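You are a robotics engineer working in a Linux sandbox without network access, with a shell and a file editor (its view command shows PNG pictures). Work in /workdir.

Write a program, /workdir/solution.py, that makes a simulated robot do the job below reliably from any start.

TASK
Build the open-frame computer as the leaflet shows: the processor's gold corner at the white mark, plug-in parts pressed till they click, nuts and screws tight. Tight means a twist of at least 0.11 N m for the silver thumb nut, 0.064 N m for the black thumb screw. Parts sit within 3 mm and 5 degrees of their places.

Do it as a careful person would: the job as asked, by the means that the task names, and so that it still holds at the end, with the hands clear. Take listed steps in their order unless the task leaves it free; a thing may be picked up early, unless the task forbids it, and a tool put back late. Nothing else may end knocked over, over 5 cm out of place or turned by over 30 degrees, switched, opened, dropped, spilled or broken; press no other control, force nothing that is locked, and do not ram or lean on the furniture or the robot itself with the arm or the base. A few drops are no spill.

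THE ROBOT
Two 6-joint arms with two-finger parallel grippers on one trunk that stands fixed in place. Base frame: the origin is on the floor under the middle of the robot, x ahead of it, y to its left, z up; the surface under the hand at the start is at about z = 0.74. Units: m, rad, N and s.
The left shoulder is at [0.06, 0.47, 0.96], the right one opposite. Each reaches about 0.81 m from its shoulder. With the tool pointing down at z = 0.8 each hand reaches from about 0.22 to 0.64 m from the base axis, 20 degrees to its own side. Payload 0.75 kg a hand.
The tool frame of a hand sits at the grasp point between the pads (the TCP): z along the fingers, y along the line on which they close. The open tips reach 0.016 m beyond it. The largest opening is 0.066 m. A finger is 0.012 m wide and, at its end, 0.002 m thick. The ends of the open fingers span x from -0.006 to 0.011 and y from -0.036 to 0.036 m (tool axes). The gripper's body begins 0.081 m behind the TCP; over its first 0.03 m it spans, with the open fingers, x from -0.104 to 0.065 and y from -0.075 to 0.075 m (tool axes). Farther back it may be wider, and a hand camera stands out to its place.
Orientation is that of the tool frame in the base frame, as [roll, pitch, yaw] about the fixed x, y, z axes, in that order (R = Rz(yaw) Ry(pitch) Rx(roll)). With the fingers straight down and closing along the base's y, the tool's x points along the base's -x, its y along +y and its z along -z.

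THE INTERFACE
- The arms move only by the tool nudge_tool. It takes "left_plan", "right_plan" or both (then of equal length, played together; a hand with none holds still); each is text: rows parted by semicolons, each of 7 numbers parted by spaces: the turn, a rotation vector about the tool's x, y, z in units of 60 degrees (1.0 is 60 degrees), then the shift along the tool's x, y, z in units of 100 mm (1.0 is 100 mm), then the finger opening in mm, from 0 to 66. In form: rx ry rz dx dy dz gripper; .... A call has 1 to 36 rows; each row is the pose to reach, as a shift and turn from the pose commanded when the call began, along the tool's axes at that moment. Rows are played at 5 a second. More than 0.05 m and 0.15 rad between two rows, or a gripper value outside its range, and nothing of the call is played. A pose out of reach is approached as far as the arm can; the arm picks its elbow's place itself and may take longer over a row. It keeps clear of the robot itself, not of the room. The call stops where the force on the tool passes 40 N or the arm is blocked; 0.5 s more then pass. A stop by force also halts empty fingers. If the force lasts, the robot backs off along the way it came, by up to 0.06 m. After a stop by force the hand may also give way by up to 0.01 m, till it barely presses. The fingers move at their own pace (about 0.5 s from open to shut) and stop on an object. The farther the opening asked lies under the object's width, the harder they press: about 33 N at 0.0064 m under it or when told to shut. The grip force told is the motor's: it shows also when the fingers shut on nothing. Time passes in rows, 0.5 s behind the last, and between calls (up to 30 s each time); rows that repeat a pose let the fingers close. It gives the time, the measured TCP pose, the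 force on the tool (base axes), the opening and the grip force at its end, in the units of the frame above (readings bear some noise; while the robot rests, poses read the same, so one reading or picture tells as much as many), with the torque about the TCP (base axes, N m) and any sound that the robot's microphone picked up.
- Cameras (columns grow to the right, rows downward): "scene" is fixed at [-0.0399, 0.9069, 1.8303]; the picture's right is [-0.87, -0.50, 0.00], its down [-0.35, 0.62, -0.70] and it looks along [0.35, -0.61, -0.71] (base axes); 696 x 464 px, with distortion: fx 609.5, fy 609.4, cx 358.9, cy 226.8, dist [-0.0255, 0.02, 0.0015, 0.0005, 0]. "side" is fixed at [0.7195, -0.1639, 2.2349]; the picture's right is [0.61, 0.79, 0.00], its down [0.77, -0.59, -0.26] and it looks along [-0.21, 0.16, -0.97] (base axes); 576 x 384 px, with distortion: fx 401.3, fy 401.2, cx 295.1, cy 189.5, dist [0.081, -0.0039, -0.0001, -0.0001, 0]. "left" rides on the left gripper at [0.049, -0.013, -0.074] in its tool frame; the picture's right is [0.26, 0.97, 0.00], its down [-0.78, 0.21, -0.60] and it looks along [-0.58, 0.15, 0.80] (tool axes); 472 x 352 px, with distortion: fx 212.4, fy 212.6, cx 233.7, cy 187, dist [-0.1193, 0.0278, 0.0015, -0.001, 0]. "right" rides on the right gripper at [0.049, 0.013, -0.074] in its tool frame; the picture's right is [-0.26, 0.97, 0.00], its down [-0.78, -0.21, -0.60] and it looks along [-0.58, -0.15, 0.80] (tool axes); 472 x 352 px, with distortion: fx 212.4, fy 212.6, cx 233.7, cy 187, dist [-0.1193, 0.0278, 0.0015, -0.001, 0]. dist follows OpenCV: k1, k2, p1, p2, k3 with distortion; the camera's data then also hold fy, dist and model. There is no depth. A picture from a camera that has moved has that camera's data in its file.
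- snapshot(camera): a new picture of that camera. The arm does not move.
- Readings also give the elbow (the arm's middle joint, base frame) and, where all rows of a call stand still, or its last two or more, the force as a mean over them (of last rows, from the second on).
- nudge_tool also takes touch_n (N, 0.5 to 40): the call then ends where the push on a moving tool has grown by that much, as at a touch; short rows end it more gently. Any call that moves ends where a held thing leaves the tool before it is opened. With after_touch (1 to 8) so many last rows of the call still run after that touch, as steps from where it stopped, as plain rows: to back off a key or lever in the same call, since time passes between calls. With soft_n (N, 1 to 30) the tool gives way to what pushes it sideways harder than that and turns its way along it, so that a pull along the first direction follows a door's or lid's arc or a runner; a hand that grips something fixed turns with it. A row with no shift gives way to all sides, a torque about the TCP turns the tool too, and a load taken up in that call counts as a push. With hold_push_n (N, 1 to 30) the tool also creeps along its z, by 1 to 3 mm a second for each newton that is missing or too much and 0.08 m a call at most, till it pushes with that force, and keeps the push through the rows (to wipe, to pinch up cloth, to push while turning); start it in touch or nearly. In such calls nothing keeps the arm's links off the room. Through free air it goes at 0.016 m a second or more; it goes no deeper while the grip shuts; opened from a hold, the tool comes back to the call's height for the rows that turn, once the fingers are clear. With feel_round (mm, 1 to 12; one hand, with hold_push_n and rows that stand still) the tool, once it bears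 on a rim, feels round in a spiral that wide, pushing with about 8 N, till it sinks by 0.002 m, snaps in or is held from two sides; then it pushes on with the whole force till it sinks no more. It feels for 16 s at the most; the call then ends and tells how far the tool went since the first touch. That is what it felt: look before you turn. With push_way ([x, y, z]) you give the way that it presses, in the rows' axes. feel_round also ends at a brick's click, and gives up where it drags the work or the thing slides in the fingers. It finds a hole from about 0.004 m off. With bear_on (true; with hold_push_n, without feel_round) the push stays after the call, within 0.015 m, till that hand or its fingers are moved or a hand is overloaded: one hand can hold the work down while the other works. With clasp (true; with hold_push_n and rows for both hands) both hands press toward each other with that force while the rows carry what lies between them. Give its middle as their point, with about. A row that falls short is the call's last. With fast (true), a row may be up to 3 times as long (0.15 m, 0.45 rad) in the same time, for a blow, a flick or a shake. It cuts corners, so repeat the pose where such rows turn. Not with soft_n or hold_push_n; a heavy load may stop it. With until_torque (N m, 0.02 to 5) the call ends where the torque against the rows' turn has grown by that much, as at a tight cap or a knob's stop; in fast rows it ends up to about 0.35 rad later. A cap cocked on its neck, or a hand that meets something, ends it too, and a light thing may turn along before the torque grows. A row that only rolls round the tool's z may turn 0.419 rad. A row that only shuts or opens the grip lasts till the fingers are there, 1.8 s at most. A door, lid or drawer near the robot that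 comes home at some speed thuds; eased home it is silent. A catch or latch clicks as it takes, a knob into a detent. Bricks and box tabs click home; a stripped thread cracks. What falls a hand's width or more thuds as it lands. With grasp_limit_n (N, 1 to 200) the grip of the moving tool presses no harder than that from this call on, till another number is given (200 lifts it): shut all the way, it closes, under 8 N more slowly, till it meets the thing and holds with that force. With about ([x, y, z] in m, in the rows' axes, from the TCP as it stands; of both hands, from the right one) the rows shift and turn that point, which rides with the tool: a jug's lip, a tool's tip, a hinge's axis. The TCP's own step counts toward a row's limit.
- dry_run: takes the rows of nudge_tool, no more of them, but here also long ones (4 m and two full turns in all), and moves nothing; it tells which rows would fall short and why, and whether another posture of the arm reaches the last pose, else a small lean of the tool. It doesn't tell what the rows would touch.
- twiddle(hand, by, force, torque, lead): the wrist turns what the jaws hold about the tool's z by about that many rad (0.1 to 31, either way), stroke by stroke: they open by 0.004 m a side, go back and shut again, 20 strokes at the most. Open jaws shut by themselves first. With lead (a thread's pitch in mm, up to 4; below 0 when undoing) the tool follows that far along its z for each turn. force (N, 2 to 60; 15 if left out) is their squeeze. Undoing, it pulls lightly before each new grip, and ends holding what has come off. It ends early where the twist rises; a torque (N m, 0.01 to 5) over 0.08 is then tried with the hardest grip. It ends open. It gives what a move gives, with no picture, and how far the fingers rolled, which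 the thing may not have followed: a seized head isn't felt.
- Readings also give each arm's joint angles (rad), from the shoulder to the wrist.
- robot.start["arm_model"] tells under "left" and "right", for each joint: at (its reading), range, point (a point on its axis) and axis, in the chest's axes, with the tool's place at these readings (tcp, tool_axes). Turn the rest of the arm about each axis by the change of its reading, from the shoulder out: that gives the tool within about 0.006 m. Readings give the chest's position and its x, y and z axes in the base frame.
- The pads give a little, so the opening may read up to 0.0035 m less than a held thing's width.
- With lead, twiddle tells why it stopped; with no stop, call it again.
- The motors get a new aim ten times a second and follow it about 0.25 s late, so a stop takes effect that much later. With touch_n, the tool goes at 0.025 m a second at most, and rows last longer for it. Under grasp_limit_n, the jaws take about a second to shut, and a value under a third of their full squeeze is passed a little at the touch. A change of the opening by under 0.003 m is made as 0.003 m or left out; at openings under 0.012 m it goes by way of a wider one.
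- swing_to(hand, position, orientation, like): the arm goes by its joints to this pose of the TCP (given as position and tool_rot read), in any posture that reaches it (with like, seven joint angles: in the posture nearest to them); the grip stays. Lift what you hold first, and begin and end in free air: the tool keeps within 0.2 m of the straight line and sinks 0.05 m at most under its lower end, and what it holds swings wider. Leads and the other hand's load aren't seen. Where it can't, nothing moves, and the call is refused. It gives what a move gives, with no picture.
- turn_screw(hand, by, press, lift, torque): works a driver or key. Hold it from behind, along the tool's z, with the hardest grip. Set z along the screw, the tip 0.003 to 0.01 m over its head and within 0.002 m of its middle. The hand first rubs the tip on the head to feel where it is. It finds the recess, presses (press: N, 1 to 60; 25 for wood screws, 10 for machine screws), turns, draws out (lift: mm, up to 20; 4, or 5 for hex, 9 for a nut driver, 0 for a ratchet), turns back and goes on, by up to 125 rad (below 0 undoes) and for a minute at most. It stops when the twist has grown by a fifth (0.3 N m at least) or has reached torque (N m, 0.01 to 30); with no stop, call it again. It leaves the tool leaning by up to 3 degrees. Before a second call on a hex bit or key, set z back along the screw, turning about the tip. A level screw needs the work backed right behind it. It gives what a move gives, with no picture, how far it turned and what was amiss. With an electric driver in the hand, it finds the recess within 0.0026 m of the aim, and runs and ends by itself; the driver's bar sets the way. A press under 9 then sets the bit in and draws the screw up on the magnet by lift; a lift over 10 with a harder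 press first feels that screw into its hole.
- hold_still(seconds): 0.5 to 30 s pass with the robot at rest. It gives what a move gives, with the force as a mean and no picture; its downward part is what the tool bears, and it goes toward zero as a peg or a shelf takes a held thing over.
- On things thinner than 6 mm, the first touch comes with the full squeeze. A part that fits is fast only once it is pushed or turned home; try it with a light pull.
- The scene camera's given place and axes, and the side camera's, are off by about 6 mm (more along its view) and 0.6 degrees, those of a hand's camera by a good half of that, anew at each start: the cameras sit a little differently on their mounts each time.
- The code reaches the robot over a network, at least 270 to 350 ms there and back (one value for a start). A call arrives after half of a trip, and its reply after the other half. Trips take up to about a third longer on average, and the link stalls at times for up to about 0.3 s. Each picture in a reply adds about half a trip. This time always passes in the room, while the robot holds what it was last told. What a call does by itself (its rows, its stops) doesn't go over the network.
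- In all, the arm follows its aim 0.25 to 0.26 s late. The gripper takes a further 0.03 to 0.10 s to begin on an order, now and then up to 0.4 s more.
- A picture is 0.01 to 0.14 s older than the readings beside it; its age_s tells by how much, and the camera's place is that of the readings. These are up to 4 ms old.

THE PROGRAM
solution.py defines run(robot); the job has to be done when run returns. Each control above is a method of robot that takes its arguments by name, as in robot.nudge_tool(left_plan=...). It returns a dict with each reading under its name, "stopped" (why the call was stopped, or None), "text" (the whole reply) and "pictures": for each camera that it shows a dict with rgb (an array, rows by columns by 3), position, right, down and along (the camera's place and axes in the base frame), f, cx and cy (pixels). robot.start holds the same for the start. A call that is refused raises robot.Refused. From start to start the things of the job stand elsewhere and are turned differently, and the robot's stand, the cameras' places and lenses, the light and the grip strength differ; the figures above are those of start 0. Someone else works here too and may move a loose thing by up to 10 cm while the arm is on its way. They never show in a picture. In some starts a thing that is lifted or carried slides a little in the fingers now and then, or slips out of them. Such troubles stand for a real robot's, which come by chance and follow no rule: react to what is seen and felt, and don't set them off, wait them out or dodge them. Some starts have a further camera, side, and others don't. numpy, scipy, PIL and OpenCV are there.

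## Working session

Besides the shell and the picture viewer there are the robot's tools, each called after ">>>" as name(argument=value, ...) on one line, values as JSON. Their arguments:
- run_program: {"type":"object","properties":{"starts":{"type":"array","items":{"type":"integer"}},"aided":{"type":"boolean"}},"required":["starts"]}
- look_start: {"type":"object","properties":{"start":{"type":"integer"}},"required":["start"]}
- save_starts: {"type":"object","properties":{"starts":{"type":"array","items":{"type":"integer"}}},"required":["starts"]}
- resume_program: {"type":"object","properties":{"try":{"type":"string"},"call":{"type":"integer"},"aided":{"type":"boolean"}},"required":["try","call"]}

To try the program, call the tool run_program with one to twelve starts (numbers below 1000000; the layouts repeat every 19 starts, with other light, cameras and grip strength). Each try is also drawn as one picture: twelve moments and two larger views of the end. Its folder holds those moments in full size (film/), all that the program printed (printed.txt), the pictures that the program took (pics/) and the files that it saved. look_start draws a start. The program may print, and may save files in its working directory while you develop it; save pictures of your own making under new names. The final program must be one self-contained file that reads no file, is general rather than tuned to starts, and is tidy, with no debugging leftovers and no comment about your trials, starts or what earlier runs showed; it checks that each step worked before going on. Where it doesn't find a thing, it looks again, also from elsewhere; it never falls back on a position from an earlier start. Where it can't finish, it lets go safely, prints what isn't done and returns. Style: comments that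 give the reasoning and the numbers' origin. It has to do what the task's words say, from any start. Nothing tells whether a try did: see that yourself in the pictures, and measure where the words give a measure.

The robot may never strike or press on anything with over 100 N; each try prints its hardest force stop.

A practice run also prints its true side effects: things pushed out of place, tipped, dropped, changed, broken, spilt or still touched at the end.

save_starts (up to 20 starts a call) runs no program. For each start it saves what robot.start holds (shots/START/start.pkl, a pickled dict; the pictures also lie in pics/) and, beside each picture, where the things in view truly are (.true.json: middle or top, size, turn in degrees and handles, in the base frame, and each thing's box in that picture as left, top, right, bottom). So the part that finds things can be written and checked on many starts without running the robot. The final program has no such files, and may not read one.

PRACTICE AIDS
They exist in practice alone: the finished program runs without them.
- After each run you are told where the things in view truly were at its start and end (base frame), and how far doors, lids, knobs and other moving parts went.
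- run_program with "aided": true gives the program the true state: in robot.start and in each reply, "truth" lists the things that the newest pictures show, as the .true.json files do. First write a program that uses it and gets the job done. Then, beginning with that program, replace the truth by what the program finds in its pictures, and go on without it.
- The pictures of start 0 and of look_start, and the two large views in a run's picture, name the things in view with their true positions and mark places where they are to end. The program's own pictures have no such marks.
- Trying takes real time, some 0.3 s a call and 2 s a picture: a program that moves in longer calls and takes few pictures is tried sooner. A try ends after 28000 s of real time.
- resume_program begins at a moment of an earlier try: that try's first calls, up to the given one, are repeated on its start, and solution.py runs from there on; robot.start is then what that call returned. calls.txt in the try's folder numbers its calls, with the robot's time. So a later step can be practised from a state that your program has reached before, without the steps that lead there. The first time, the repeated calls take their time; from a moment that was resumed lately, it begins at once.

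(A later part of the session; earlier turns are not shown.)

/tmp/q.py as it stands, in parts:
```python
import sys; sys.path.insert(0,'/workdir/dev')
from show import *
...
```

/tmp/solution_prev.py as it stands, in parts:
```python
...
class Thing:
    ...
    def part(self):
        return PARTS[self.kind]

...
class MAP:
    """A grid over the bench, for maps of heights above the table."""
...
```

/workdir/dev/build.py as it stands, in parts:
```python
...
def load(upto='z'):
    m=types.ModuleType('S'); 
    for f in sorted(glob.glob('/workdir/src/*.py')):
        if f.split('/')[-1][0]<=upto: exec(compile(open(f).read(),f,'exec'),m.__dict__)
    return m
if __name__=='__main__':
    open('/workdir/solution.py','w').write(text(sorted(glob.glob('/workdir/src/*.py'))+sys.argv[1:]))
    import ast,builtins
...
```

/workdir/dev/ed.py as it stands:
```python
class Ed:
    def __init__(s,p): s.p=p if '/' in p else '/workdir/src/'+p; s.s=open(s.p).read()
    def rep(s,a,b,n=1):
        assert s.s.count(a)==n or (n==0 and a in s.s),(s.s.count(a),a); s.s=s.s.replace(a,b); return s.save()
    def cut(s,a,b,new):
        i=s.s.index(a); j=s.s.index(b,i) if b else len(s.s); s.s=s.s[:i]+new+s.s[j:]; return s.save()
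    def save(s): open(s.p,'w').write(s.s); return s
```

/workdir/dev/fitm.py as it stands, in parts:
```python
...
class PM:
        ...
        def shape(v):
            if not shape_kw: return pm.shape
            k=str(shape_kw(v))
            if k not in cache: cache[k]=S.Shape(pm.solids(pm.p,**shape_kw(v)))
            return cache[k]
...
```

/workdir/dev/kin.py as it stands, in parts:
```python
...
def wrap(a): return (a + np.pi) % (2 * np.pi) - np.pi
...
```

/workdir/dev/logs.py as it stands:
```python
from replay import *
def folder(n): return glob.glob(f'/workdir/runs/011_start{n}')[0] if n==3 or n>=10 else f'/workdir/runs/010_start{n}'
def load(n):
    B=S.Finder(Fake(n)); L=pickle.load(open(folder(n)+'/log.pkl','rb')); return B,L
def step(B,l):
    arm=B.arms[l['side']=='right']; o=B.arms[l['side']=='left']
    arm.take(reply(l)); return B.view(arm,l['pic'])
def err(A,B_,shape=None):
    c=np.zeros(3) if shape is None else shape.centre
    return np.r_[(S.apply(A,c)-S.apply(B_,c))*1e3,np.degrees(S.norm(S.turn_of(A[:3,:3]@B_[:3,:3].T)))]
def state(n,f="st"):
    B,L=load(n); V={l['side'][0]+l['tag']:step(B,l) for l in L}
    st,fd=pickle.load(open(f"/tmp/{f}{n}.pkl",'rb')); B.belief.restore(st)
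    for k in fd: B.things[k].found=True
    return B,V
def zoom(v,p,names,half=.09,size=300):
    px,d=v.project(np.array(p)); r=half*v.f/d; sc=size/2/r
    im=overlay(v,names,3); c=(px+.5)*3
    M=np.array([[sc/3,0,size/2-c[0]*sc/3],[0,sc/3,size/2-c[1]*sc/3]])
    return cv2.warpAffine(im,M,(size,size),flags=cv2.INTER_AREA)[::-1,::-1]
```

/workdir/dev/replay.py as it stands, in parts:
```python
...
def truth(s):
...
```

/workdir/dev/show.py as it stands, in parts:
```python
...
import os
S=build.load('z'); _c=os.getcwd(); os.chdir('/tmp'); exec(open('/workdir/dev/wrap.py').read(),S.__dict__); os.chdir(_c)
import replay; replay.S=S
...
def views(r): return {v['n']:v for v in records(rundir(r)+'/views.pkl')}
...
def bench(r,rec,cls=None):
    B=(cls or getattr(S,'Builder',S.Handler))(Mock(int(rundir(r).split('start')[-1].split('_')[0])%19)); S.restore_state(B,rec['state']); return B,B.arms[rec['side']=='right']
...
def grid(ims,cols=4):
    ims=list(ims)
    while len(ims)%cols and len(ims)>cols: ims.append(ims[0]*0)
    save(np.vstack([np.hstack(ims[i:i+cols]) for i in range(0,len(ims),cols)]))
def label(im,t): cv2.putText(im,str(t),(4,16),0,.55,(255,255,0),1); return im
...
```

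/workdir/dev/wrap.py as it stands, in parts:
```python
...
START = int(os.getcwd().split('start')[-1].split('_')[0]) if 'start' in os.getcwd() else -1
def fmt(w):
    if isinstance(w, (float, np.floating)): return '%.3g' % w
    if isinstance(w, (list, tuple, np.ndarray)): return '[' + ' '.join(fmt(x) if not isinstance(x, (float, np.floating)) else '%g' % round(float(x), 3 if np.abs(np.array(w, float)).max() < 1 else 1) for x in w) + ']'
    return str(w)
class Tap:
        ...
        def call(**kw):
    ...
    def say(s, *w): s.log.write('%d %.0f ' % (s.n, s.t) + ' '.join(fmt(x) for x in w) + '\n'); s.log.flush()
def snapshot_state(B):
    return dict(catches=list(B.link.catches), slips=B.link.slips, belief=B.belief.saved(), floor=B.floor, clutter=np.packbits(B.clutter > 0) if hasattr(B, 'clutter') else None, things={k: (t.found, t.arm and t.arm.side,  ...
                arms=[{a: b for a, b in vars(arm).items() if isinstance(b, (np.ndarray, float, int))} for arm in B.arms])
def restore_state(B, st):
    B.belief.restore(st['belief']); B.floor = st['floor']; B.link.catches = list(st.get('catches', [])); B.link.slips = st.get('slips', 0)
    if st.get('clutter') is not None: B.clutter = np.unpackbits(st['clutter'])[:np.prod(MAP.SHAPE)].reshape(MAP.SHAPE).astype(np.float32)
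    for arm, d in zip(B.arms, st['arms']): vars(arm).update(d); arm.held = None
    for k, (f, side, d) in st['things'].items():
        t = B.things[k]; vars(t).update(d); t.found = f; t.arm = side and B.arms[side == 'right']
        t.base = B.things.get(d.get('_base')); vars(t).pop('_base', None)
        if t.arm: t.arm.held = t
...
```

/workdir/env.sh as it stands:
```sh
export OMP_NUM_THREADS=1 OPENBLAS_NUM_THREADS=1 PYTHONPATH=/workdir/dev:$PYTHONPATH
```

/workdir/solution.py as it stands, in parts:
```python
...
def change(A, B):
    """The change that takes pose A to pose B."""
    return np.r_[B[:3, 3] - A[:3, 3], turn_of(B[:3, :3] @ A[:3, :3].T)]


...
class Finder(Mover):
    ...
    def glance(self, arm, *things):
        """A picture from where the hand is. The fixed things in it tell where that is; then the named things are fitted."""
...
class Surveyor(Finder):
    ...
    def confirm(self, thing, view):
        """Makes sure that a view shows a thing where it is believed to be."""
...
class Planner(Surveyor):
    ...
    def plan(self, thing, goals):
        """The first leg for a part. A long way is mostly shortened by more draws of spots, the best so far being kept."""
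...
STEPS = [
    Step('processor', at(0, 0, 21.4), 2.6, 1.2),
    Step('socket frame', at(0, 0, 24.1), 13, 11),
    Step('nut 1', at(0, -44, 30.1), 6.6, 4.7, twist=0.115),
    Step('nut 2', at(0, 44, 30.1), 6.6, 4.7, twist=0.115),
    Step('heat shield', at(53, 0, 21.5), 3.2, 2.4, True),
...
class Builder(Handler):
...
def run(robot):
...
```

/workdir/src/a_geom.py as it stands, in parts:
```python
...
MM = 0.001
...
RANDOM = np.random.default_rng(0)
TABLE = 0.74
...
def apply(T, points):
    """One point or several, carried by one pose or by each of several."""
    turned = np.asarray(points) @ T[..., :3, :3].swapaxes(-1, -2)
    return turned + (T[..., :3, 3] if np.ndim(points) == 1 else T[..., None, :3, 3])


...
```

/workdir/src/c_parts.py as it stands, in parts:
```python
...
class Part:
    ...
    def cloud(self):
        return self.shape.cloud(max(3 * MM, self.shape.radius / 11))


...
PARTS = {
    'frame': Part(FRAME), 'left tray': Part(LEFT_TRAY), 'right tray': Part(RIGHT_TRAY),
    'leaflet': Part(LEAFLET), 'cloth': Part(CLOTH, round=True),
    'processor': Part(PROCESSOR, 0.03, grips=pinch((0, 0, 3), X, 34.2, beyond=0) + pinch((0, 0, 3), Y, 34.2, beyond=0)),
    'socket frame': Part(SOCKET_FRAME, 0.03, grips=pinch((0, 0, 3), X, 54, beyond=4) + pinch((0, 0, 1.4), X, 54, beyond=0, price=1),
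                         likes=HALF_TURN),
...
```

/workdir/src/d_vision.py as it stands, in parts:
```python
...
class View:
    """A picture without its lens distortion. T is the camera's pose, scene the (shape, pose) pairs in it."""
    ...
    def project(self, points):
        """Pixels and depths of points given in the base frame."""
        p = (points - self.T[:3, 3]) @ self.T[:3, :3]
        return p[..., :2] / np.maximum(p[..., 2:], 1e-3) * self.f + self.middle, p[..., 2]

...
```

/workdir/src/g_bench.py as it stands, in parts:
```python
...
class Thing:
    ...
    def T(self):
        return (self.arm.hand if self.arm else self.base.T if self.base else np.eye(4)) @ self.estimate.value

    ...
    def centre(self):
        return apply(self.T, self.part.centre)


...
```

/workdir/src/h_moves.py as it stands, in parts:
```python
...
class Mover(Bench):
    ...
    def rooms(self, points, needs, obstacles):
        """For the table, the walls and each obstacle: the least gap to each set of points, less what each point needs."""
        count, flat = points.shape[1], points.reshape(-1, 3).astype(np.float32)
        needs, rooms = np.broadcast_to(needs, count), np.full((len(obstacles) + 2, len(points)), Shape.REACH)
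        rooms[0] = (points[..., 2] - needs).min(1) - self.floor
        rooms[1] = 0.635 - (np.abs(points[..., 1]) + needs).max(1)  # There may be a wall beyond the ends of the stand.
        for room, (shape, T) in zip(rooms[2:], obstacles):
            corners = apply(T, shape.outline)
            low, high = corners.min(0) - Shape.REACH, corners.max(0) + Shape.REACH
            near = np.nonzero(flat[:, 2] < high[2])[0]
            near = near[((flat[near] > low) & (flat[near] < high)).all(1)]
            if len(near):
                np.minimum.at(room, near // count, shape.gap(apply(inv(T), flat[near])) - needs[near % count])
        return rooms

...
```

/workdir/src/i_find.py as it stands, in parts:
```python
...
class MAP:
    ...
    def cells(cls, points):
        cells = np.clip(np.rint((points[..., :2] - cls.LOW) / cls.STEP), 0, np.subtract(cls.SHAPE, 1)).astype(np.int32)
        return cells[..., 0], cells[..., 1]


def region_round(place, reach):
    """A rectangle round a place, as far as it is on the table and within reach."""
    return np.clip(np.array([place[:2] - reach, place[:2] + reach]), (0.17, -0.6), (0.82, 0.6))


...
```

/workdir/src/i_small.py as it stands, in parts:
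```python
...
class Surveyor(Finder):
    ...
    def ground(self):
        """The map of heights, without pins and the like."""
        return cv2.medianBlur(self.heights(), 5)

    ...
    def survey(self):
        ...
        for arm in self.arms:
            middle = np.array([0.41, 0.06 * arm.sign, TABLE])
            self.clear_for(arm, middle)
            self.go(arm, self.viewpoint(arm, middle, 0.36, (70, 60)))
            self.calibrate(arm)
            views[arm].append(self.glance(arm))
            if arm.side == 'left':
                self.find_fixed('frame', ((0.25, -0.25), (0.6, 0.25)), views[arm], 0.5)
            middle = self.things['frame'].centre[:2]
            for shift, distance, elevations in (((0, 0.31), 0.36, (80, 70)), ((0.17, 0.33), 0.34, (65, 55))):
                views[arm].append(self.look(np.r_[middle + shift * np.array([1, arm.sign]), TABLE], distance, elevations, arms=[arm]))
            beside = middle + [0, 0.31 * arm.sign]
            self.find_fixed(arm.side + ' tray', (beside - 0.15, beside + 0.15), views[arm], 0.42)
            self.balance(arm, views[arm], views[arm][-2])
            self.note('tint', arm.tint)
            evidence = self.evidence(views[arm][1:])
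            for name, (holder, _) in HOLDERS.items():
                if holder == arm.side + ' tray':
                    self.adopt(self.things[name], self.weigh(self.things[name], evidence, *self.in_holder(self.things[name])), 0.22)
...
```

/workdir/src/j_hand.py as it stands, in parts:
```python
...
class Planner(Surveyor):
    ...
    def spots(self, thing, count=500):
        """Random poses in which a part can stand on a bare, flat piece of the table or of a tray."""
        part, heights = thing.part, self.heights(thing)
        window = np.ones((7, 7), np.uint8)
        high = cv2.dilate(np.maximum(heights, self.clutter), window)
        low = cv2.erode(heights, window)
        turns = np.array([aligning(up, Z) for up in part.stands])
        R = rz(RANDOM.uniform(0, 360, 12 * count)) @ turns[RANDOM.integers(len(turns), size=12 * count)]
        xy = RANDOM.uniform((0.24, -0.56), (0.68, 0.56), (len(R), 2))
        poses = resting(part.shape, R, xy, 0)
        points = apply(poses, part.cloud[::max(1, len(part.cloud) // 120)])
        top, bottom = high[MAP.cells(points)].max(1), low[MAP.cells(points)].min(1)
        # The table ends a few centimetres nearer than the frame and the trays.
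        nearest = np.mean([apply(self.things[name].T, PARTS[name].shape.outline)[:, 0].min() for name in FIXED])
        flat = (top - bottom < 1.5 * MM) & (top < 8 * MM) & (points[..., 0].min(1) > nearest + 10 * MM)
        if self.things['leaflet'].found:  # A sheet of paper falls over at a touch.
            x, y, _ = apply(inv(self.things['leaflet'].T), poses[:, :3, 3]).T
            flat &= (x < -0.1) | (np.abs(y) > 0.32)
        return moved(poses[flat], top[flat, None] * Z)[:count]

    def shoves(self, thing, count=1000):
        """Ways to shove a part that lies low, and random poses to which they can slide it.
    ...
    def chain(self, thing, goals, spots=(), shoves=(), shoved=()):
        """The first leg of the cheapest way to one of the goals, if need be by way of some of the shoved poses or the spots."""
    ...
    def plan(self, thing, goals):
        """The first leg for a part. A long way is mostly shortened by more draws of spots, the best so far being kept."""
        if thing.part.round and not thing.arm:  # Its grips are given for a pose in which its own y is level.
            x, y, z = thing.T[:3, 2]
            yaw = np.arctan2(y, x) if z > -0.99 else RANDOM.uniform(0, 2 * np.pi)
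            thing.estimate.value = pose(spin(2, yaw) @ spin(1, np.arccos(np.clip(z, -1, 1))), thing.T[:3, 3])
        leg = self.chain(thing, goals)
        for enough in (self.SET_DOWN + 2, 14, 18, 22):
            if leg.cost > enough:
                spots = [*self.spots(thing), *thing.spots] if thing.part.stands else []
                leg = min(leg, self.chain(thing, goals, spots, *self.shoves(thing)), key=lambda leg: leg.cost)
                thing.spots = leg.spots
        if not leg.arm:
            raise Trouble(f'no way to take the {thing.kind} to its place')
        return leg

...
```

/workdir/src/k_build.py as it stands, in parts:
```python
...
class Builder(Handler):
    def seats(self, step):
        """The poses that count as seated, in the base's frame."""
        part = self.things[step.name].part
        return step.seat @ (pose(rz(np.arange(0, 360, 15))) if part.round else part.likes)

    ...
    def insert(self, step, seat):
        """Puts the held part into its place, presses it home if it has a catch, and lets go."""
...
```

View /tmp/a.png

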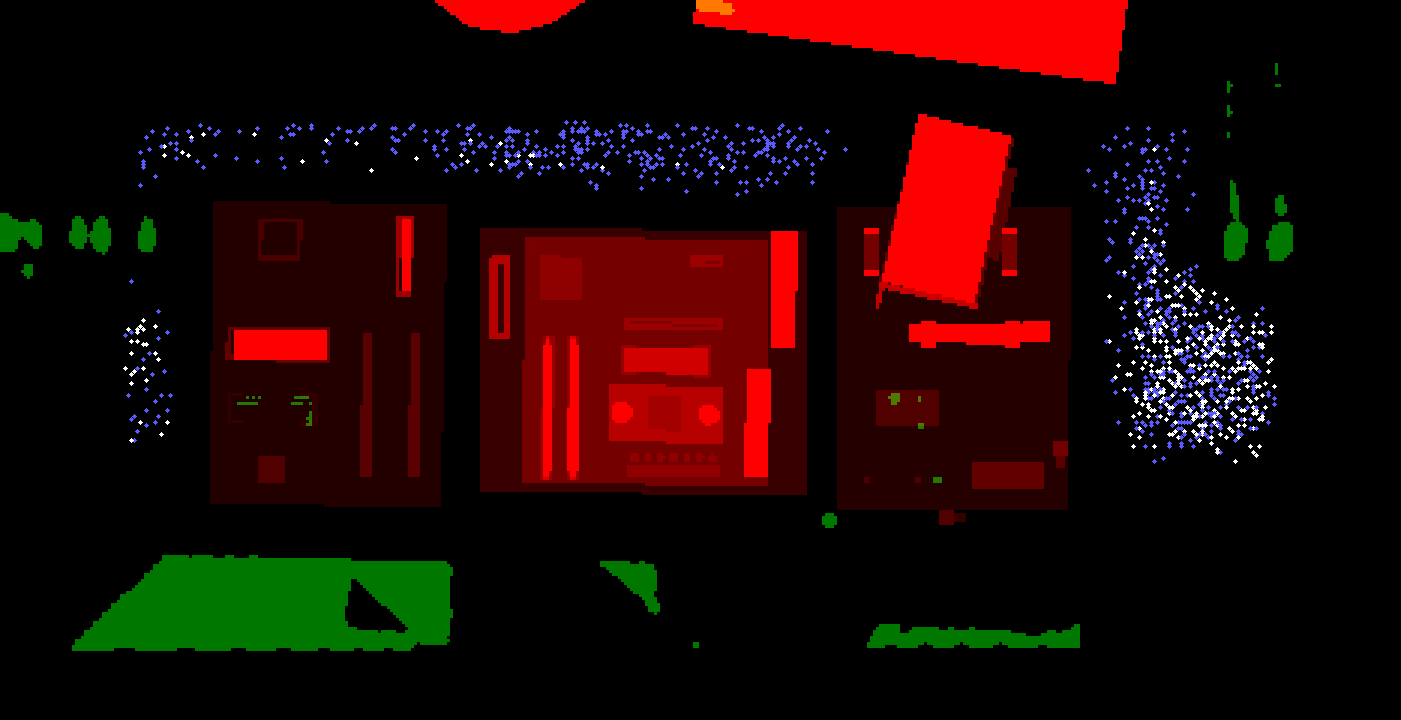

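```bash
cd /workdir/dev; . ../env.sh; python3 - <<'E'
import sys; sys.path.insert(0,'/workdir/dev')
from ed import Ed
e=Ed('j_hand.py')
e.cut("        points = apply(poses, part.cloud[::max","        if self.things['leaflet'].found:",'''        points = apply(poses, part.cloud[::max(1, len(part.cloud) // 160)])
        # Only its foot needs flat ground. The rest may reach over low things, and a little over the table's
        # edge, which is 5 cm nearer than the frame and the trays.
        free = np.maximum(points[..., 2] - TABLE - 8 * MM, 0)
        top, bottom = (high[MAP.cells(points)] - free).max(1), np.where(free, np.inf, low[MAP.cells(points)]).min(1)
        nearest = np.mean([apply(self.things[name].T, PARTS[name].shape.outline)[:, 0].min() for name in FIXED])
        flat = (top - bottom < 1.5 * MM) & (top < 8 * MM) & ((points[..., 0] + np.minimum(free, 15 * MM)).min(1) > nearest - 25 * MM)
''')
E
grep -n "^def resting" -A6 ../src/*.py; timeout 400 python3 /tmp/q.py | tail -2; cat > /tmp/q2.py <<'E'
import sys; sys.path.insert(0,'/workdir/dev')
from show import *
import time
np.set_printoptions(precision=2,suppress=True,linewidth=200)
for r,n in (('35_224',454),('35_224',482),('35_218',486)):
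    V=views(r); B,arm=bench(r,V[n]); th=B.things['cooler']; th.tried=[]; th.spots=[]; th.found=True
    st=[s for s in S.STEPS if s.name=='cooler'][0]; goals=B.things['frame'].T@B.seats(st)
    for k in range(3):
        t=time.time(); sp=B.spots(th); leg=B.chain(th,goals,sp,*B.shoves(th)); print(r,n,len(sp),leg.cost,leg.arm and leg.arm.side,[np.round(np.r_[S.apply(s,th.part.centre)[:2],s[2,:3]],2) for s in leg.spots],round(time.time()-t),flush=True)
E
timeout 250 python3 /tmp/q2.py
```

```text
../src/d_vision.py:291:def resting(shape, R, xy, lift):
../src/d_vision.py-292-    """Poses with these turns, the shape's middle over xy and its lowest point this high above the table."""
../src/d_vision.py-293-    middle = R @ shape.centre
../src/d_vision.py-294-    return pose(R, np.c_[xy - middle[:, :2], TABLE + lift - (R[:, 2] @ shape.outline.T).min(1)])
../src/d_vision.py-295-
../src/d_vision.py-296-
../src/d_vision.py-297-def apart(part, poses, T):
3000
goal grips 40 [('l', [-0.0, -0.7, -0.7]), ('l', [-0.0, -0.4, -0.9]), ('l', [0.0, 0.0, -1.0]), ('l', [-0.0, -0.9, -0.5]), ('r', [0.0, 0.3, -1.0]), ('r', [0.0, 0.6, -0.8]), ('r', [0.0, 0.8, -0.6])]
35_224 454 500 32.517036 left [array([ 0.39,  0.55,  0.  ,  0.  , -1.  ]), array([0.33, 0.56, 0.  , 1.  , 0.  ]), array([0.44, 0.54, 0.  , 1.  , 0.  ])] 18
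35_224 454 500 27.075266 left [array([ 0.45,  0.54,  0.  ,  0.  , -1.  ]), array([0.63, 0.54, 0.  , 1.  , 0.  ]), array([0.42, 0.53, 0.  , 1.  , 0.  ])] 11
35_224 454 500 30.012585 left [array([ 0.49,  0.55,  0.  ,  0.  , -1.  ]), array([0.65, 0.55, 0.  , 1.  , 0.  ]), array([0.41, 0.54, 0.  , 1.  , 0.  ])] 14
35_224 482 500 29.474726 left [array([ 0.46,  0.56,  0.  ,  0.  , -1.  ]), array([0.67, 0.54, 0.  , 1.  , 0.  ]), array([0.38, 0.52, 0.  , 1.  , 0.  ])] 15
35_224 482 500 30.527714 left [array([ 0.44,  0.55,  0.  ,  0.  , -1.  ]), array([0.68, 0.48, 0.  , 1.  , 0.  ]), array([0.45, 0.53, 0.  , 1.  , 0.  ])] 13
35_224 482 500 24.137238 left [array([ 0.37,  0.53,  0.  , -1.  ,  0.  ]), array([ 0.38,  0.52,  0.  , -1.  ,  0.  ]), array([0.32, 0.3 , 0.  , 0.  , 1.  ])] 22
35_218 486 500 14.058888 left [array([0.63, 0.52, 0.  , 1.  , 0.  ]), array([0.44, 0.52, 0.  , 1.  , 0.  ])] 8
35_218 486 500 15.1105175 left [array([0.61, 0.52, 0.  , 1.  , 0.  ]), array([0.36, 0.56, 0.  , 1.  , 0.  ])] 5
35_218 486 500 16.413675 left [array([0.62, 0.45, 0.  , 1.  , 0.  ])] 7
```

View /tmp/a.png

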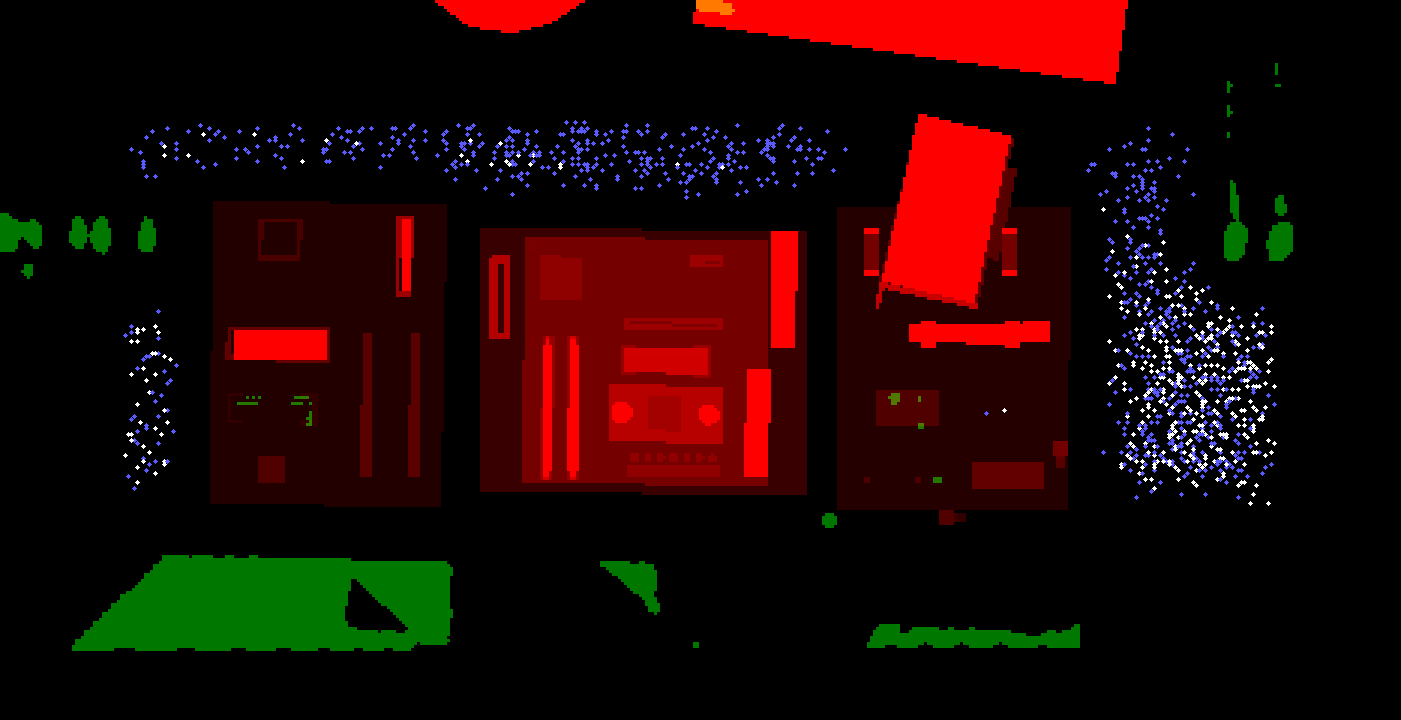

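```bash
cd /workdir/dev; . ../env.sh; cat > /tmp/q.py <<'E'
import sys; sys.path.insert(0,'/workdir/dev')
from show import *
from logs import truth
P=pickle.load(open('/workdir/dev/poses.pkl','rb'))
ims=[]
for n in range(19):
    st=pickle.load(open(f'/workdir/shots/{n}/start.pkl','rb')); fr=P[n].get('frame',truth(n).get('frame')); c=S.apply(fr,S.PARTS['frame'].centre)
    v=S.View(st['pictures']['scene'])
    xs=np.arange(.1,1.0,.006); ys=np.arange(-.95,.95,.006); g=np.stack(np.meshgrid(xs,ys,indexing='ij'),-1)
    px,d=v.project(np.dstack([g,np.full(g.shape[:2],S.TABLE)])); im=cv2.remap(v.rgb,np.float32(px),None,cv2.INTER_LINEAR); im=(255*(im/255.)**.6).astype(np.uint8)
    for y,col in ((c[1]+.7,(0,255,0)),(c[1]-.7,(0,255,0)),(.635,(255,0,0)),(-.635,(255,0,0))): im[::3,int((y+.95)/.006)]=col
    ims.append(label(np.ascontiguousarray(im[::-1,::-1]),'%d y%.2f'%(n,c[1])))
grid(ims,4)
E
timeout 200 python3 /tmp/q.py
```

```text
(no output)
```

View /tmp/a.png

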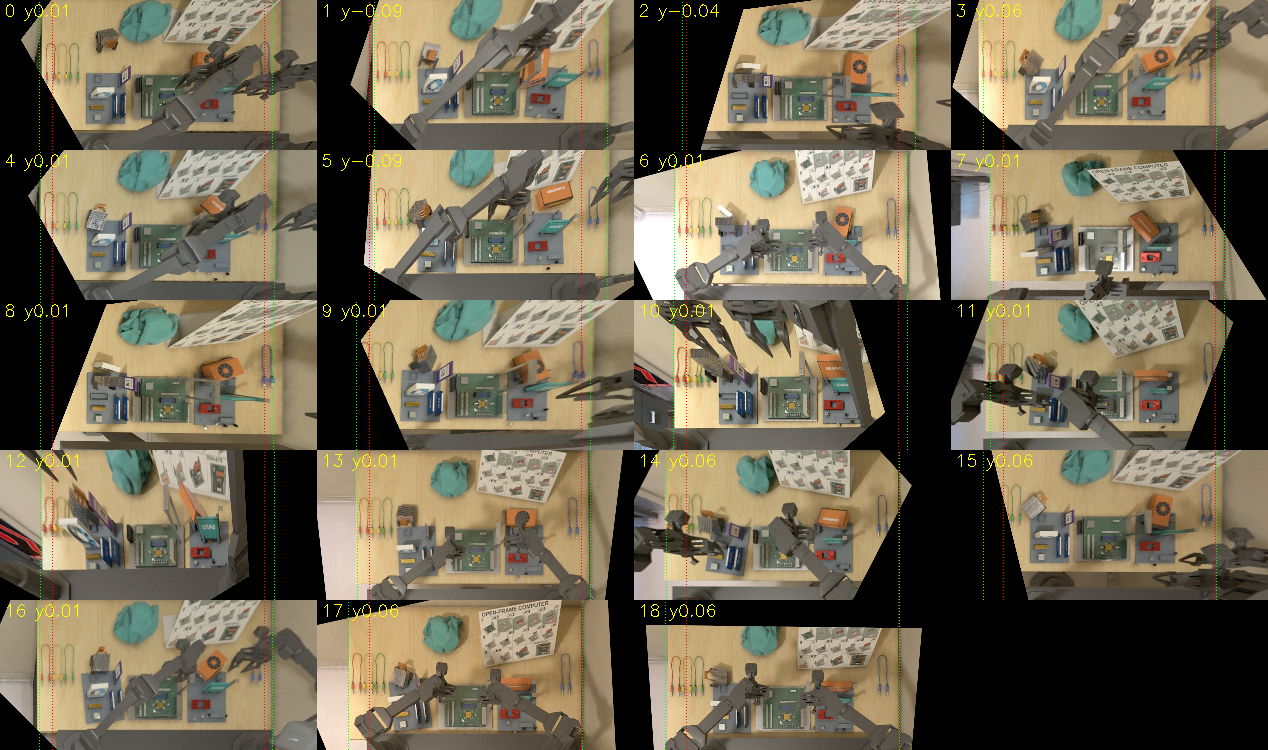

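```bash
cd /workdir/dev; . ../env.sh; python3 - <<'E'
import sys; sys.path.insert(0,'/workdir/dev')
from ed import Ed
e=Ed('h_moves.py')
e.rep("        rooms[1] = 0.635 - (np.abs(points[..., 1]) + needs).max(1)  # There may be a wall beyond the ends of the stand.\n",
'''        # There may be a wall beyond the ends of the stand and of the table, which is 1.4 m long with the frame in its middle.
        y, frame = points[..., 1], self.things['frame']
        rooms[1] = (np.maximum(0.635 - np.abs(y), 0.69 - np.abs(y - frame.centre[1]) if frame.found else -1) - needs).min(1)
''')
e=Ed('j_hand.py')
e.rep("        xy = RANDOM.uniform((0.24, -0.56), (0.68, 0.56), (len(R), 2))\n","        middle = self.things['frame'].centre\n        xy = RANDOM.uniform((0.24, middle[1] - 0.6), (0.68, middle[1] + 0.6), (len(R), 2))\n")
e.rep("        if self.things['leaflet'].found:  # A sheet","""        x, y, _ = (points - middle).T  # Spare cables lie in the table's far corners, and their thin cords hardly show.
        flat &= ((x < 0.085) | ((y < 0.46) & (y > -0.58))).all(0)
        if self.things['leaflet'].found:  # A sheet""")
e=Ed('i_find.py')
e.rep("(0.17, -0.6), (0.82, 0.6))","(0.17, -0.66), (0.82, 0.66))")
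E
sed -i "s/(('35_224',454),('35_224',482),('35_218',486))/eval(sys.argv[1])/" /tmp/q2.py; (timeout 250 python3 /tmp/q2.py "('35_224',454),('35_224',482)" > /tmp/o0.txt 2>&1 &); timeout 250 python3 /tmp/q2.py "('35_218',486),('35_226',422),('35_218',682),('35_226',558)"; cat /tmp/o0.txt
```

```text
35_218 486 500 17.320877 left [array([0.41, 0.58, 0.  , 1.  , 0.  ])] 20
35_218 486 500 18.269995 left [array([ 0.41,  0.53,  0.  ,  0.  , -1.  ]), array([ 0.35,  0.57,  0.  , -1.  ,  0.  ]), array([0.49, 0.4 , 0.  , 0.  , 1.  ])] 18
35_218 486 500 10.182501 left [array([0.31, 0.59, 0.  , 1.  , 0.  ])] 2
35_226 422 500 16.918285 left [array([ 0.38,  0.61,  0.  ,  0.  , -1.  ]), array([0.25, 0.64, 0.  , 1.  , 0.  ])] 11
35_226 422 500 13.133109 left [array([ 0.36,  0.57,  0.  ,  0.  , -1.  ]), array([0.6 , 0.38, 0.  , 1.  , 0.  ])] 6
35_226 422 500 16.532639 left [array([ 0.36,  0.6 ,  0.  ,  0.  , -1.  ]), array([ 0.59,  0.45,  0.  , -1.  ,  0.  ]), array([0.61, 0.45, 0.  , 0.  , 1.  ])] 11
35_218 682 500 38.61629 left [array([ 0.32,  0.51,  0.  ,  0.  , -1.  ]), array([ 0.62,  0.37,  0.  , -1.  ,  0.  ]), array([ 0.31,  0.52,  0.  , -1.  ,  0.  ]), array([0.44, 0.49, 0.  , 0.  , 1.  ])] 20
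35_218 682 500 31.67669 left [array([ 0.41,  0.51,  0.  ,  0.  , -1.  ]), array([ 0.33,  0.58,  0.  , -1.  ,  0.  ]), array([0.4 , 0.53, 0.  , 0.  , 1.  ])] 13
35_218 682 500 35.475624 left [array([ 0.34,  0.52,  0.  ,  0.  , -1.  ]), array([ 0.62,  0.4 ,  0.  , -1.  ,  0.  ]), array([ 0.33,  0.58,  0.  , -1.  ,  0.  ]), array([0.44, 0.52, 0.  , 0.  , 1.  ])] 11
35_226 558 500 18.819836 left [array([ 0.38,  0.56,  0.  ,  0.  , -1.  ]), array([ 0.57,  0.44,  0.  , -1.  ,  0.  ]), array([0.55, 0.42, 0.  , 0.  , 1.  ])] 19
35_226 558 500 17.778948 left [array([ 0.31,  0.65,  0.  ,  0.  , -1.  ]), array([0.31, 0.61, 0.  , 1.  , 0.  ])] 10
35_226 558 500 15.654895 left [array([ 0.35,  0.58,  0.  ,  0.  , -1.  ]), array([0.37, 0.59, 0.  , 1.  , 0.  ])] 11
35_224 454 500 19.031696 left [array([ 0.43,  0.56,  0.  ,  0.  , -1.  ]), array([ 0.34,  0.57,  0.  , -1.  ,  0.  ]), array([0.46, 0.63, 0.  , 0.  , 1.  ])] 16
35_224 454 500 19.973877 left [array([ 0.48,  0.54,  0.  ,  0.  , -1.  ]), array([ 0.35,  0.61,  0.  , -1.  ,  0.  ]), array([0.38, 0.56, 0.  , 0.  , 1.  ])] 17
35_224 454 500 13.003781 left [array([ 0.44,  0.55,  0.  ,  0.  , -1.  ]), array([0.48, 0.56, 0.  , 1.  , 0.  ])] 6
35_224 482 500 7.9901724 left [array([0.36, 0.61, 0.  , 1.  , 0.  ])] 5
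35_224 482 500 11.84829 left [array([ 0.34,  0.58,  0.  , -1.  ,  0.  ]), array([0.36, 0.53, 0.  , 0.  , 1.  ])] 8
35_224 482 500 9.814697 left [array([0.42, 0.6 , 0.  , 1.  , 0.  ])] 2
```

```bash
cd /workdir/dev; . ../env.sh; python3 - <<'E'
import sys; sys.path.insert(0,'/workdir/dev')
from ed import Ed
e=Ed('j_hand.py')
e.rep("        xy = RANDOM.uniform((0.24, middle[1] - 0.6), (0.68, middle[1] + 0.6), (len(R), 2))\n",
"        right, left = np.clip(thing.centre[1] + np.array([-0.5, 0.5]), middle[1] - 0.6, middle[1] + 0.6)\n        xy = RANDOM.uniform((0.24, right), (0.68, left), (len(R), 2))\n")
e.rep("(self.SET_DOWN + 2, 14, 18, 22)","(self.SET_DOWN + 2, 11, 15, 18, 22)")
E
cat > final.py <<'E'
"""final.py [log]: the program without the notes; with log, they are kept and written to log.txt (no file is read)"""
import ast,glob,sys,re
src=''.join(open(f).read() for f in sorted(glob.glob('/workdir/src/*.py')))+open('/workdir/src/z_run.txt').read()
if len(sys.argv)>1:
    w=open('/workdir/dev/wrap.py').read()
    tap=w[w.index('def fmt('):w.index('def restore_state')]
    src=src.replace('builder, left = Builder(robot), list(STEPS)','builder, left = logged(robot), list(STEPS)')+'\n\nimport pickle, time, traceback\n'+tap+'''
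def logged(robot):
    tap = Tap(robot); views = open('views.pkl', 'wb'); t0 = time.time()
    class Dev(Builder):
        def note(s, *w): tap.say(*w)
        def view(s, arm, picture=None):
            picture = picture or s.link.call('snapshot', camera=arm.side)['pictures'][arm.side]
            pickle.dump(dict(n=tap.n, side=arm.side, pic=picture, state=snapshot_state(s)), views); views.flush()
            return super().view(arm, picture)
        def install(s, step):
            t1 = tap.t; tap.say('STEP', step.name)
            try: super().install(step)
            except Exception: tap.say('FAILED', step.name, traceback.format_exc()[-500:]); raise
            tap.say('TOOK', step.name, tap.t - t1, 'real', time.time() - t0, 'cpu', time.process_time())
    return Dev(tap)
'''
else:
    lines=src.split('\n'); drop=set()
    for n in ast.walk(ast.parse(src)):
        if isinstance(n,ast.FunctionDef) and n.name in('note','report'): drop|=set(range(n.lineno-1,n.end_lineno+1))
        if isinstance(n,ast.Expr) and isinstance(n.value,ast.Call) and getattr(n.value.func,'attr','') in('note','report'): drop|=set(range(n.lineno-1,n.end_lineno))
    src='\n'.join(l for k,l in enumerate(lines) if k not in drop)
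    for a,b in eval(open('/workdir/dev/tidy.txt').read()):
        assert src.count(a)==1,a; src=src.replace(a,b)
    tree=ast.parse(src)
    for f in ast.walk(tree):
        if isinstance(f,ast.FunctionDef):
            names=[n for n in ast.walk(f) if isinstance(n,ast.Name)]
            for v in {n.id for n in names if isinstance(n.ctx,ast.Store)}-{n.id for n in names if isinstance(n.ctx,ast.Load)}-{'_'}: print('unused',f.name,v)
            for v in {a.arg for a in f.args.args}-{n.id for n in names}-{'self','cls'}: print('unused arg',f.name,v)
    words=re.findall(r'\w+',src)
    for n in ast.walk(tree):
        for name in ([n.name] if isinstance(n,(ast.FunctionDef,ast.ClassDef)) else [n.id] if isinstance(n,ast.Name) and isinstance(n.ctx,ast.Store) else [n.attr] if isinstance(n,ast.Attribute) and isinstance(n.ctx,ast.Store) else [n.asname or n.name] if isinstance(n,ast.alias) else []):
            if words.count(name)==1 and not name.startswith('__'): print('used once',name)
out='/workdir/solution.py' if 'dry' not in sys.argv[0:1] else ''
open('/tmp/final.py' if len(sys.argv)==1 else '/workdir/solution.py','w').write(src); compile(src,'s','exec'); print(src.count('\n'),'lines, longest',max(map(len,src.split('\n'))))
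E
echo '[]' > tidy.txt; python3 final.py; head -40 ../src/a_geom.py; (timeout 400 python3 -u dry.py 9,15 cooler > /tmp/d1.txt 2>&1 &); timeout 400 python3 -u dry.py 5,14 all 2>&1 | cut -c1-150 | grep -v "twist\|cpu"; cut -c1-150 /tmp/d1.txt
```

```text
unused seek attempt
unused check_trays before
unused settle view
unused shove before
used once rx
used once run
used once edge_solid
used once edge_ends
used once edge_share
2871 lines, longest 146
import collections
import contextlib
import functools
import itertools
import re

import cv2
import numpy as np
from scipy.ndimage import gaussian_filter1d, grey_dilation, map_coordinates
from scipy.spatial import ConvexHull
from scipy.spatial.transform import Rotation

MM = 0.001
DEG = np.pi / 180
X, Y, Z = np.eye(3)
RANDOM = np.random.default_rng(0)
TABLE = 0.74


# ----------------------------------------------------------------------------------------------
# Poses: 4 x 4 matrices in metres. A small change of a pose is six numbers, a shift and a
# rotation vector, both in the parent's axes and about the pose's own origin.
# ----------------------------------------------------------------------------------------------

def norm(v):
    return float(np.linalg.norm(v))


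def unit(v):
    return np.asarray(v, float) / norm(v)


def turn(w):
    return Rotation.from_rotvec(np.array(w, float)).as_matrix()


def turn_of(R):
    return Rotation.from_matrix(R).as_rotvec()


== layout 5
   0 LEG processor left 2.9372044 True [-0.02 -0.49 -0.87] [-0.   -0.5  -0.87] [ 0.35 -0.11  0.76] [0. 0. 1.] True 
   41 LEG socket frame right 1.484963 True [ 0.01  0.   -1.  ] [ 0.  0. -1.] [ 0.35 -0.11  0.76] [0. 0. 1.] True 
   82 LEG nut 1 right 2.3975704 True [-0.04  0.61 -0.79] [ 0.69 -0.4  -0.61] [ 0.35 -0.16  0.78] [0. 0. 1.] True 
   259 LEG nut 2 right 1.0094188 True [-0.09 -0.09 -0.99] [-0.06  0.11 -0.99] [ 0.35 -0.07  0.78] [-0.  0.  1.] True 
   424 LEG heat shield left 5.603735 True [-0.03 -0.61 -0.79] [-0.   -0.61 -0.79] [ 0.41 -0.11  0.76] [0. 0. 1.] True 
   463 LEG memory 1 left 0.9916291 True [-0.13  0.01 -0.99] [ 0.13 -0.   -0.99] [ 0.36 -0.02  0.76] [-0. -0.  1.] True 
   504 LEG memory 2 left 1.1720846 True [-0.13  0.01 -0.99] [ 0.13 -0.   -0.99] [0.36 0.   0.76] [-0. -0.  1.] True 
   547 LEG cooler left 12.418606 False [ 0.35  0.74 -0.58] [-0.04  0.12 -0.99] [0.42 0.4  0.86] [ 0.  0. -1.] True 
   586 LEG cooler left 7.806807 False [-0.13  0.36 -0.92] [ 0.16  0.91 -0.38] [0.3  0.39 0.79] [0. 1. 0.] True 
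   629 LEG cooler left 1.9568586 True [-0.07 -0.38 -0.92] [-0.   -0.92 -0.38] [ 0.35 -0.11  0.77] [0. 0. 1.] True 
   680 LEG fan left 1.3000607 True [-0.03 -0.5  -0.87] [-0.   -0.5  -0.87] [ 0.32 -0.11  0.83] [0. 0. 1.] True 
   725 LEG sound card right 0.58489674 True [-0.01  0.14 -0.99] [ 0.    0.13 -0.99] [ 0.51 -0.15  0.76] [0. 0. 1.] True 
   764 LEG graphics card right 13.191542 False [ 0.43 -0.26 -0.86] [-0.06  0.02 -1.  ] [ 0.54 -0.35  0.82] [ 0. -1.  0.] False 
   811 LEG graphics card right 0.9694554 True [ 0.36  0.85 -0.38] [ 0.    0.38 -0.92] [ 0.44 -0.12  0.76] [0. 0. 1.] True 
   859 LEG screw 1 right 8.359791 False [-0.61  0.   -0.79] [ 0.1   0.6  -0.79] [ 0.4  -0.49  0.75] [-1.  0.  0.] True 
   896 LEG screw 1 right 2.1729221 True [-0.08 -0.49 -0.87] [ 0.    0.87 -0.5 ] [ 0.45 -0.23  0.86] [ 0. -0.  1.] True 
   1069 LEG screw 2 right 2.3988755 True [ 0.11  0.49 -0.87] [ 0.    0.87 -0.5 ] [ 0.52 -0.23  0.86] [ 0. -0.  1.] True 
   1235 LEG disk left 0.9055492 True [ 0.26 -0.01 -0.97] [ 0.26 -0.   -0.97] [0.47 0.05 0.75] [0. 0. 1.] True 
sim 1271 calls 423 pics 209
== layout 14
   0 LEG processor left 1.7100418 True [-0.13  0.04 -0.99] [-0.13  0.   -0.99] [0.36 0.04 0.76] [0. 0. 1.] True 
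   42 LEG socket frame right 2.190699 True [-0.03 -0.26 -0.96] [ 0.    0.26 -0.97] [0.36 0.04 0.76] [-0. -0.  1.] True 
   86 LEG nut 1 right 1.0824168 True [-0.09 -0.09 -0.99] [-0.06  0.11 -0.99] [ 0.36 -0.01  0.78] [-0. -0.  1.] True 
   257 LEG nut 2 right 1.8489122 True [-0.37 -0.1  -0.92] [ 0.    0.38 -0.92] [0.36 0.08 0.78] [-0. -0.  1.] True 
   427 LEG heat shield left 3.2702322 True [-0.01 -0.   -1.  ] [ 0.  0. -1.] [0.41 0.04 0.76] [-0. -0.  1.] True 
   472 LEG memory 1 left 0.5069066 True [-0.14  0.   -0.99] [-0.13  0.   -0.99] [0.36 0.13 0.76] [0. 0. 1.] True 
   509 LEG memory 2 left 0.9638525 True [-0.13  0.   -0.99] [-0.13  0.   -0.99] [0.36 0.15 0.76] [0. 0. 1.] True 
   543 LEG cooler left 13.442617 False [ 0.07 -0.11 -0.99] [-0.  0. -1.] [0.38 0.57 0.86] [ 0.  0. -1.] False 
   578 LEG cooler left 8.310403 False [-0.38 -0.03 -0.92] [-0.89  0.23 -0.38] [0.37 0.59 0.79] [0. 1. 0.] True 
   613 LEG cooler left 2.1368074 True [ 0.37 -0.1  -0.92] [-0.   -0.92 -0.38] [0.36 0.04 0.77] [0. 0. 1.] True 
   660 LEG fan left 0.4120087 True [-0.02 -0.12 -0.99] [-0.   -0.13 -0.99] [0.32 0.04 0.83] [0. 0. 1.] True 
   710 LEG sound card right 1.9817808 True [ 0.01  0.49 -0.87] [ 0.    0.5  -0.87] [ 0.51 -0.    0.76] [0. 0. 1.] True 
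   749 LEG graphics card right 10.831026 False [-0.07  0.12 -0.99] [ 0.03  0.06 -1.  ] [ 0.57 -0.48  0.82] [ 0. -1.  0.] False 
   781 LEG graphics card right 1.7483695 True [ 0.75 -0.44 -0.5 ] [ 0.    0.5  -0.87] [0.45 0.03 0.76] [0. 0. 1.] True 
   824 LEG screw 1 right 14.754547 False [-0.15 -0.4  -0.9 ] [-0.15 -0.4  -0.9 ] [ 0.26 -0.3   0.75] [-1.  0.  0.] True SHOVE
   839 shove [ 0.01  0.02 -0.01] [0. 0. 0.] [-26.68   8.85   0.  ] 0.0
   843 shoved [-26.67   8.85  -0.  ] 0.0 [0. 0. 0.]
   847 LEG screw 1 right 3.5130174 True [-0.15  0.47 -0.87] [-0.16  0.91 -0.38] [ 0.45 -0.08  0.86] [ 0. -0.  1.] True 
   1017 LEG screw 2 right 1.3061876 True [-0.37 -0.1  -0.92] [ 0.1   0.37 -0.92] [ 0.52 -0.08  0.86] [-0. -0.  1.] True 
   1182 LEG disk left 0.36714333 True [-0.01 -0.02 -1.  ] [ 0.  0. -1.] [0.47 0.2  0.75] [0. 0. 1.] True 
sim 1218 calls 415 pics 204
== layout 9
   0 LEG cooler left 10.349014 False [ 0.02 -0.88 -0.47] [-0.85  0.37 -0.38] [0.39 0.54 0.79] [0. 1. 0.] True 
   40 LEG cooler left 2.194825 True [ 0.35 -0.15 -0.92] [ 0.01 -0.92 -0.38] [ 0.35 -0.01  0.77] [0. 0. 1.] True 
  cpu 14.6 cooler
sim 87 calls 26 pics 16
== layout 15
   0 LEG cooler left 13.963659 False [ 0.21 -0.37 -0.9 ] [ 0.  0. -1.] [0.47 0.6  0.86] [ 0.  0. -1.] False 
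   39 LEG cooler left 8.770024 False [-0.25  0.29 -0.92] [-0.1   0.92 -0.38] [0.37 0.52 0.79] [0. 1. 0.] True 
   77 LEG cooler left 1.7165966 True [ 0.03 -0.26 -0.97] [-0.01 -0.97 -0.26] [0.4  0.04 0.77] [0. 0. 1.] True 
  cpu 67.5 cooler
sim 128 calls 40 pics 21
```

```bash
cd /workdir/dev; . ../env.sh; cat > /tmp/q.py <<'E'
import sys; sys.path.insert(0,'/workdir/dev')
from show import *
for r,n,name in [('35_217',317,'heat shield'),('35_218',486,'cooler'),('35_218',540,'cooler'),('35_226',543,'cooler')]:
    V=views(r); B,arm=bench(r,V[n]); B.link.robot.snapshot=lambda camera:{'pictures':{camera:V[n]['pic']}}; B.note=lambda *w: print('  ',*w)
    th=B.things[name]; T0=th.T
    try: B.confirm(th,B.glance(arm)); print(r,n,'ok',np.round(S.change(T0,th.T)*1e3))
    except S.Trouble as e: print(r,n,e,np.round(S.change(T0,th.T)*1e3))
for r,n,name in [('35_220',693,'screw 1'),('35_226',1116,'screw 2'),('35_226',1109,'screw 2')]:
    V=views(r); B,arm=bench(r,V[n]); B.link.robot.snapshot=lambda camera:{'pictures':{camera:V[n]['pic']}}; B.note=lambda *w: print('  ',*w)
    th=B.things[name]; print(r,n,B.glance(arm,th).fits[0].quality)
leg=B.plan(th,B.spots(th,100)); print(leg.cost,leg.last,np.round(leg.goal,3))
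E
timeout 250 python3 /tmp/q.py; python3 final.py log; cd /tmp; cat > /tmp/q3.py <<'E'
import sys,pickle,os; sys.path.insert(0,'/workdir/dev'); sys.path.insert(0,'/workdir')
from mock import Mock
import solution
class R(Mock):
    Refused=KeyError
    def snapshot(s,camera): return {'pictures':{camera:s.start['pictures'][camera]}}
    def nudge_tool(s,**kw):
        o=dict(super().nudge_tool(**kw)); o.setdefault('stopped',None); return o
solution.run(R(0))
E
timeout 100 python3 /tmp/q3.py 2>&1 | tail -5; head -5 /tmp/log.txt; grep -n "open(" /workdir/solution.py
```

```text
   SHIFTS 0.31 [np.float64(0.32477827502807766), np.float64(0.3235321228291037), np.float64(0.3239442795798716), np.float64(0.47012610124522897), np.float64(0.32432567512768035)]
   confirm heat shield 0.24198472175851785
35_217 317 ok [  0.   1.   3.   8. -27.  -5.]
   SHIFTS 0.31 [np.float64(0.3280887389526375), np.float64(0.1567082152135023), np.float64(0.3264957681226367), np.float64(0.3277750789351957), np.float64(0.36928399298648185)]
   confirm cooler 0.08729755823908711
35_218 486 ok [  10.   -3.   -8. -102.  -13. -154.]
   SHIFTS 0.31 [np.float64(0.05014719426522484), np.float64(0.044018465527054504), np.float64(0.04060428440191057), np.float64(0.059383883496337234), np.float64(0.035169386036278866)]
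   confirm cooler 0.025449923664346293
35_218 540 the cooler is not where it was [ 0.  0.  0.  0. -0. -0.]
   SHIFTS 0.31 [np.float64(0.12916542857964364), np.float64(0.11883446238870826), np.float64(0.17193688906769772), np.float64(0.13981064153391629), np.float64(0.1573490626109978)]
   confirm cooler 0.08261841713108614
35_226 543 the cooler is not where it was [ 0. -0.  0. -0.  0.  0.]
   SHIFTS 0.3797982715595434 [np.float64(0.6987978143304898), np.float64(0.17884659568560018), np.float64(0.6477888052223993), np.float64(0.15839902434279832)]
35_220 693 0.6987978143304898
   SHIFTS 0.40641494615644946 [np.float64(0.49003660491215106), np.float64(0.0963086966550182), np.float64(0.12600955925230203), np.float64(0.12661066284863404)]
35_226 1116 0.49003660491215106
   SHIFTS 0.35672220066384147 [np.float64(0.25685042713021), np.float64(0.12217745701154295), np.float64(0.13078134352307302), np.float64(0.19356721323832735)]
35_226 1109 0.10672220066384146
1.2983917 True [[ 0.   -0.61  0.79  0.45]
 [ 0.    0.79  0.61 -0.29]
 [-1.    0.    0.    0.75]
 [ 0.    0.    0.    1.  ]]
2963 lines, longest 379
Not finished: the frame was not found. Not fitted: processor, socket frame, nut 1, nut 2, heat shield, memory 1, memory 2, cooler, fan, sound card, graphics card, screw 1, screw 2, disk.
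3 6 calibrate [0.376 0.374 0.376 0.253 0.263]
2932:        s.log = open('log.txt', 'w'); s.calls = open('calls.pkl', 'wb'); s.Refused = getattr(robot, 'Refused', Exception); s.truth = {}
2951:    tap = Tap(robot); views = open('views.pkl', 'wb'); t0 = time.time()
```

```bash
cd /workdir; cp -r src dev/src_bak_036; cp solution.py dev/solution_036.py
```

```text
(no output)
```

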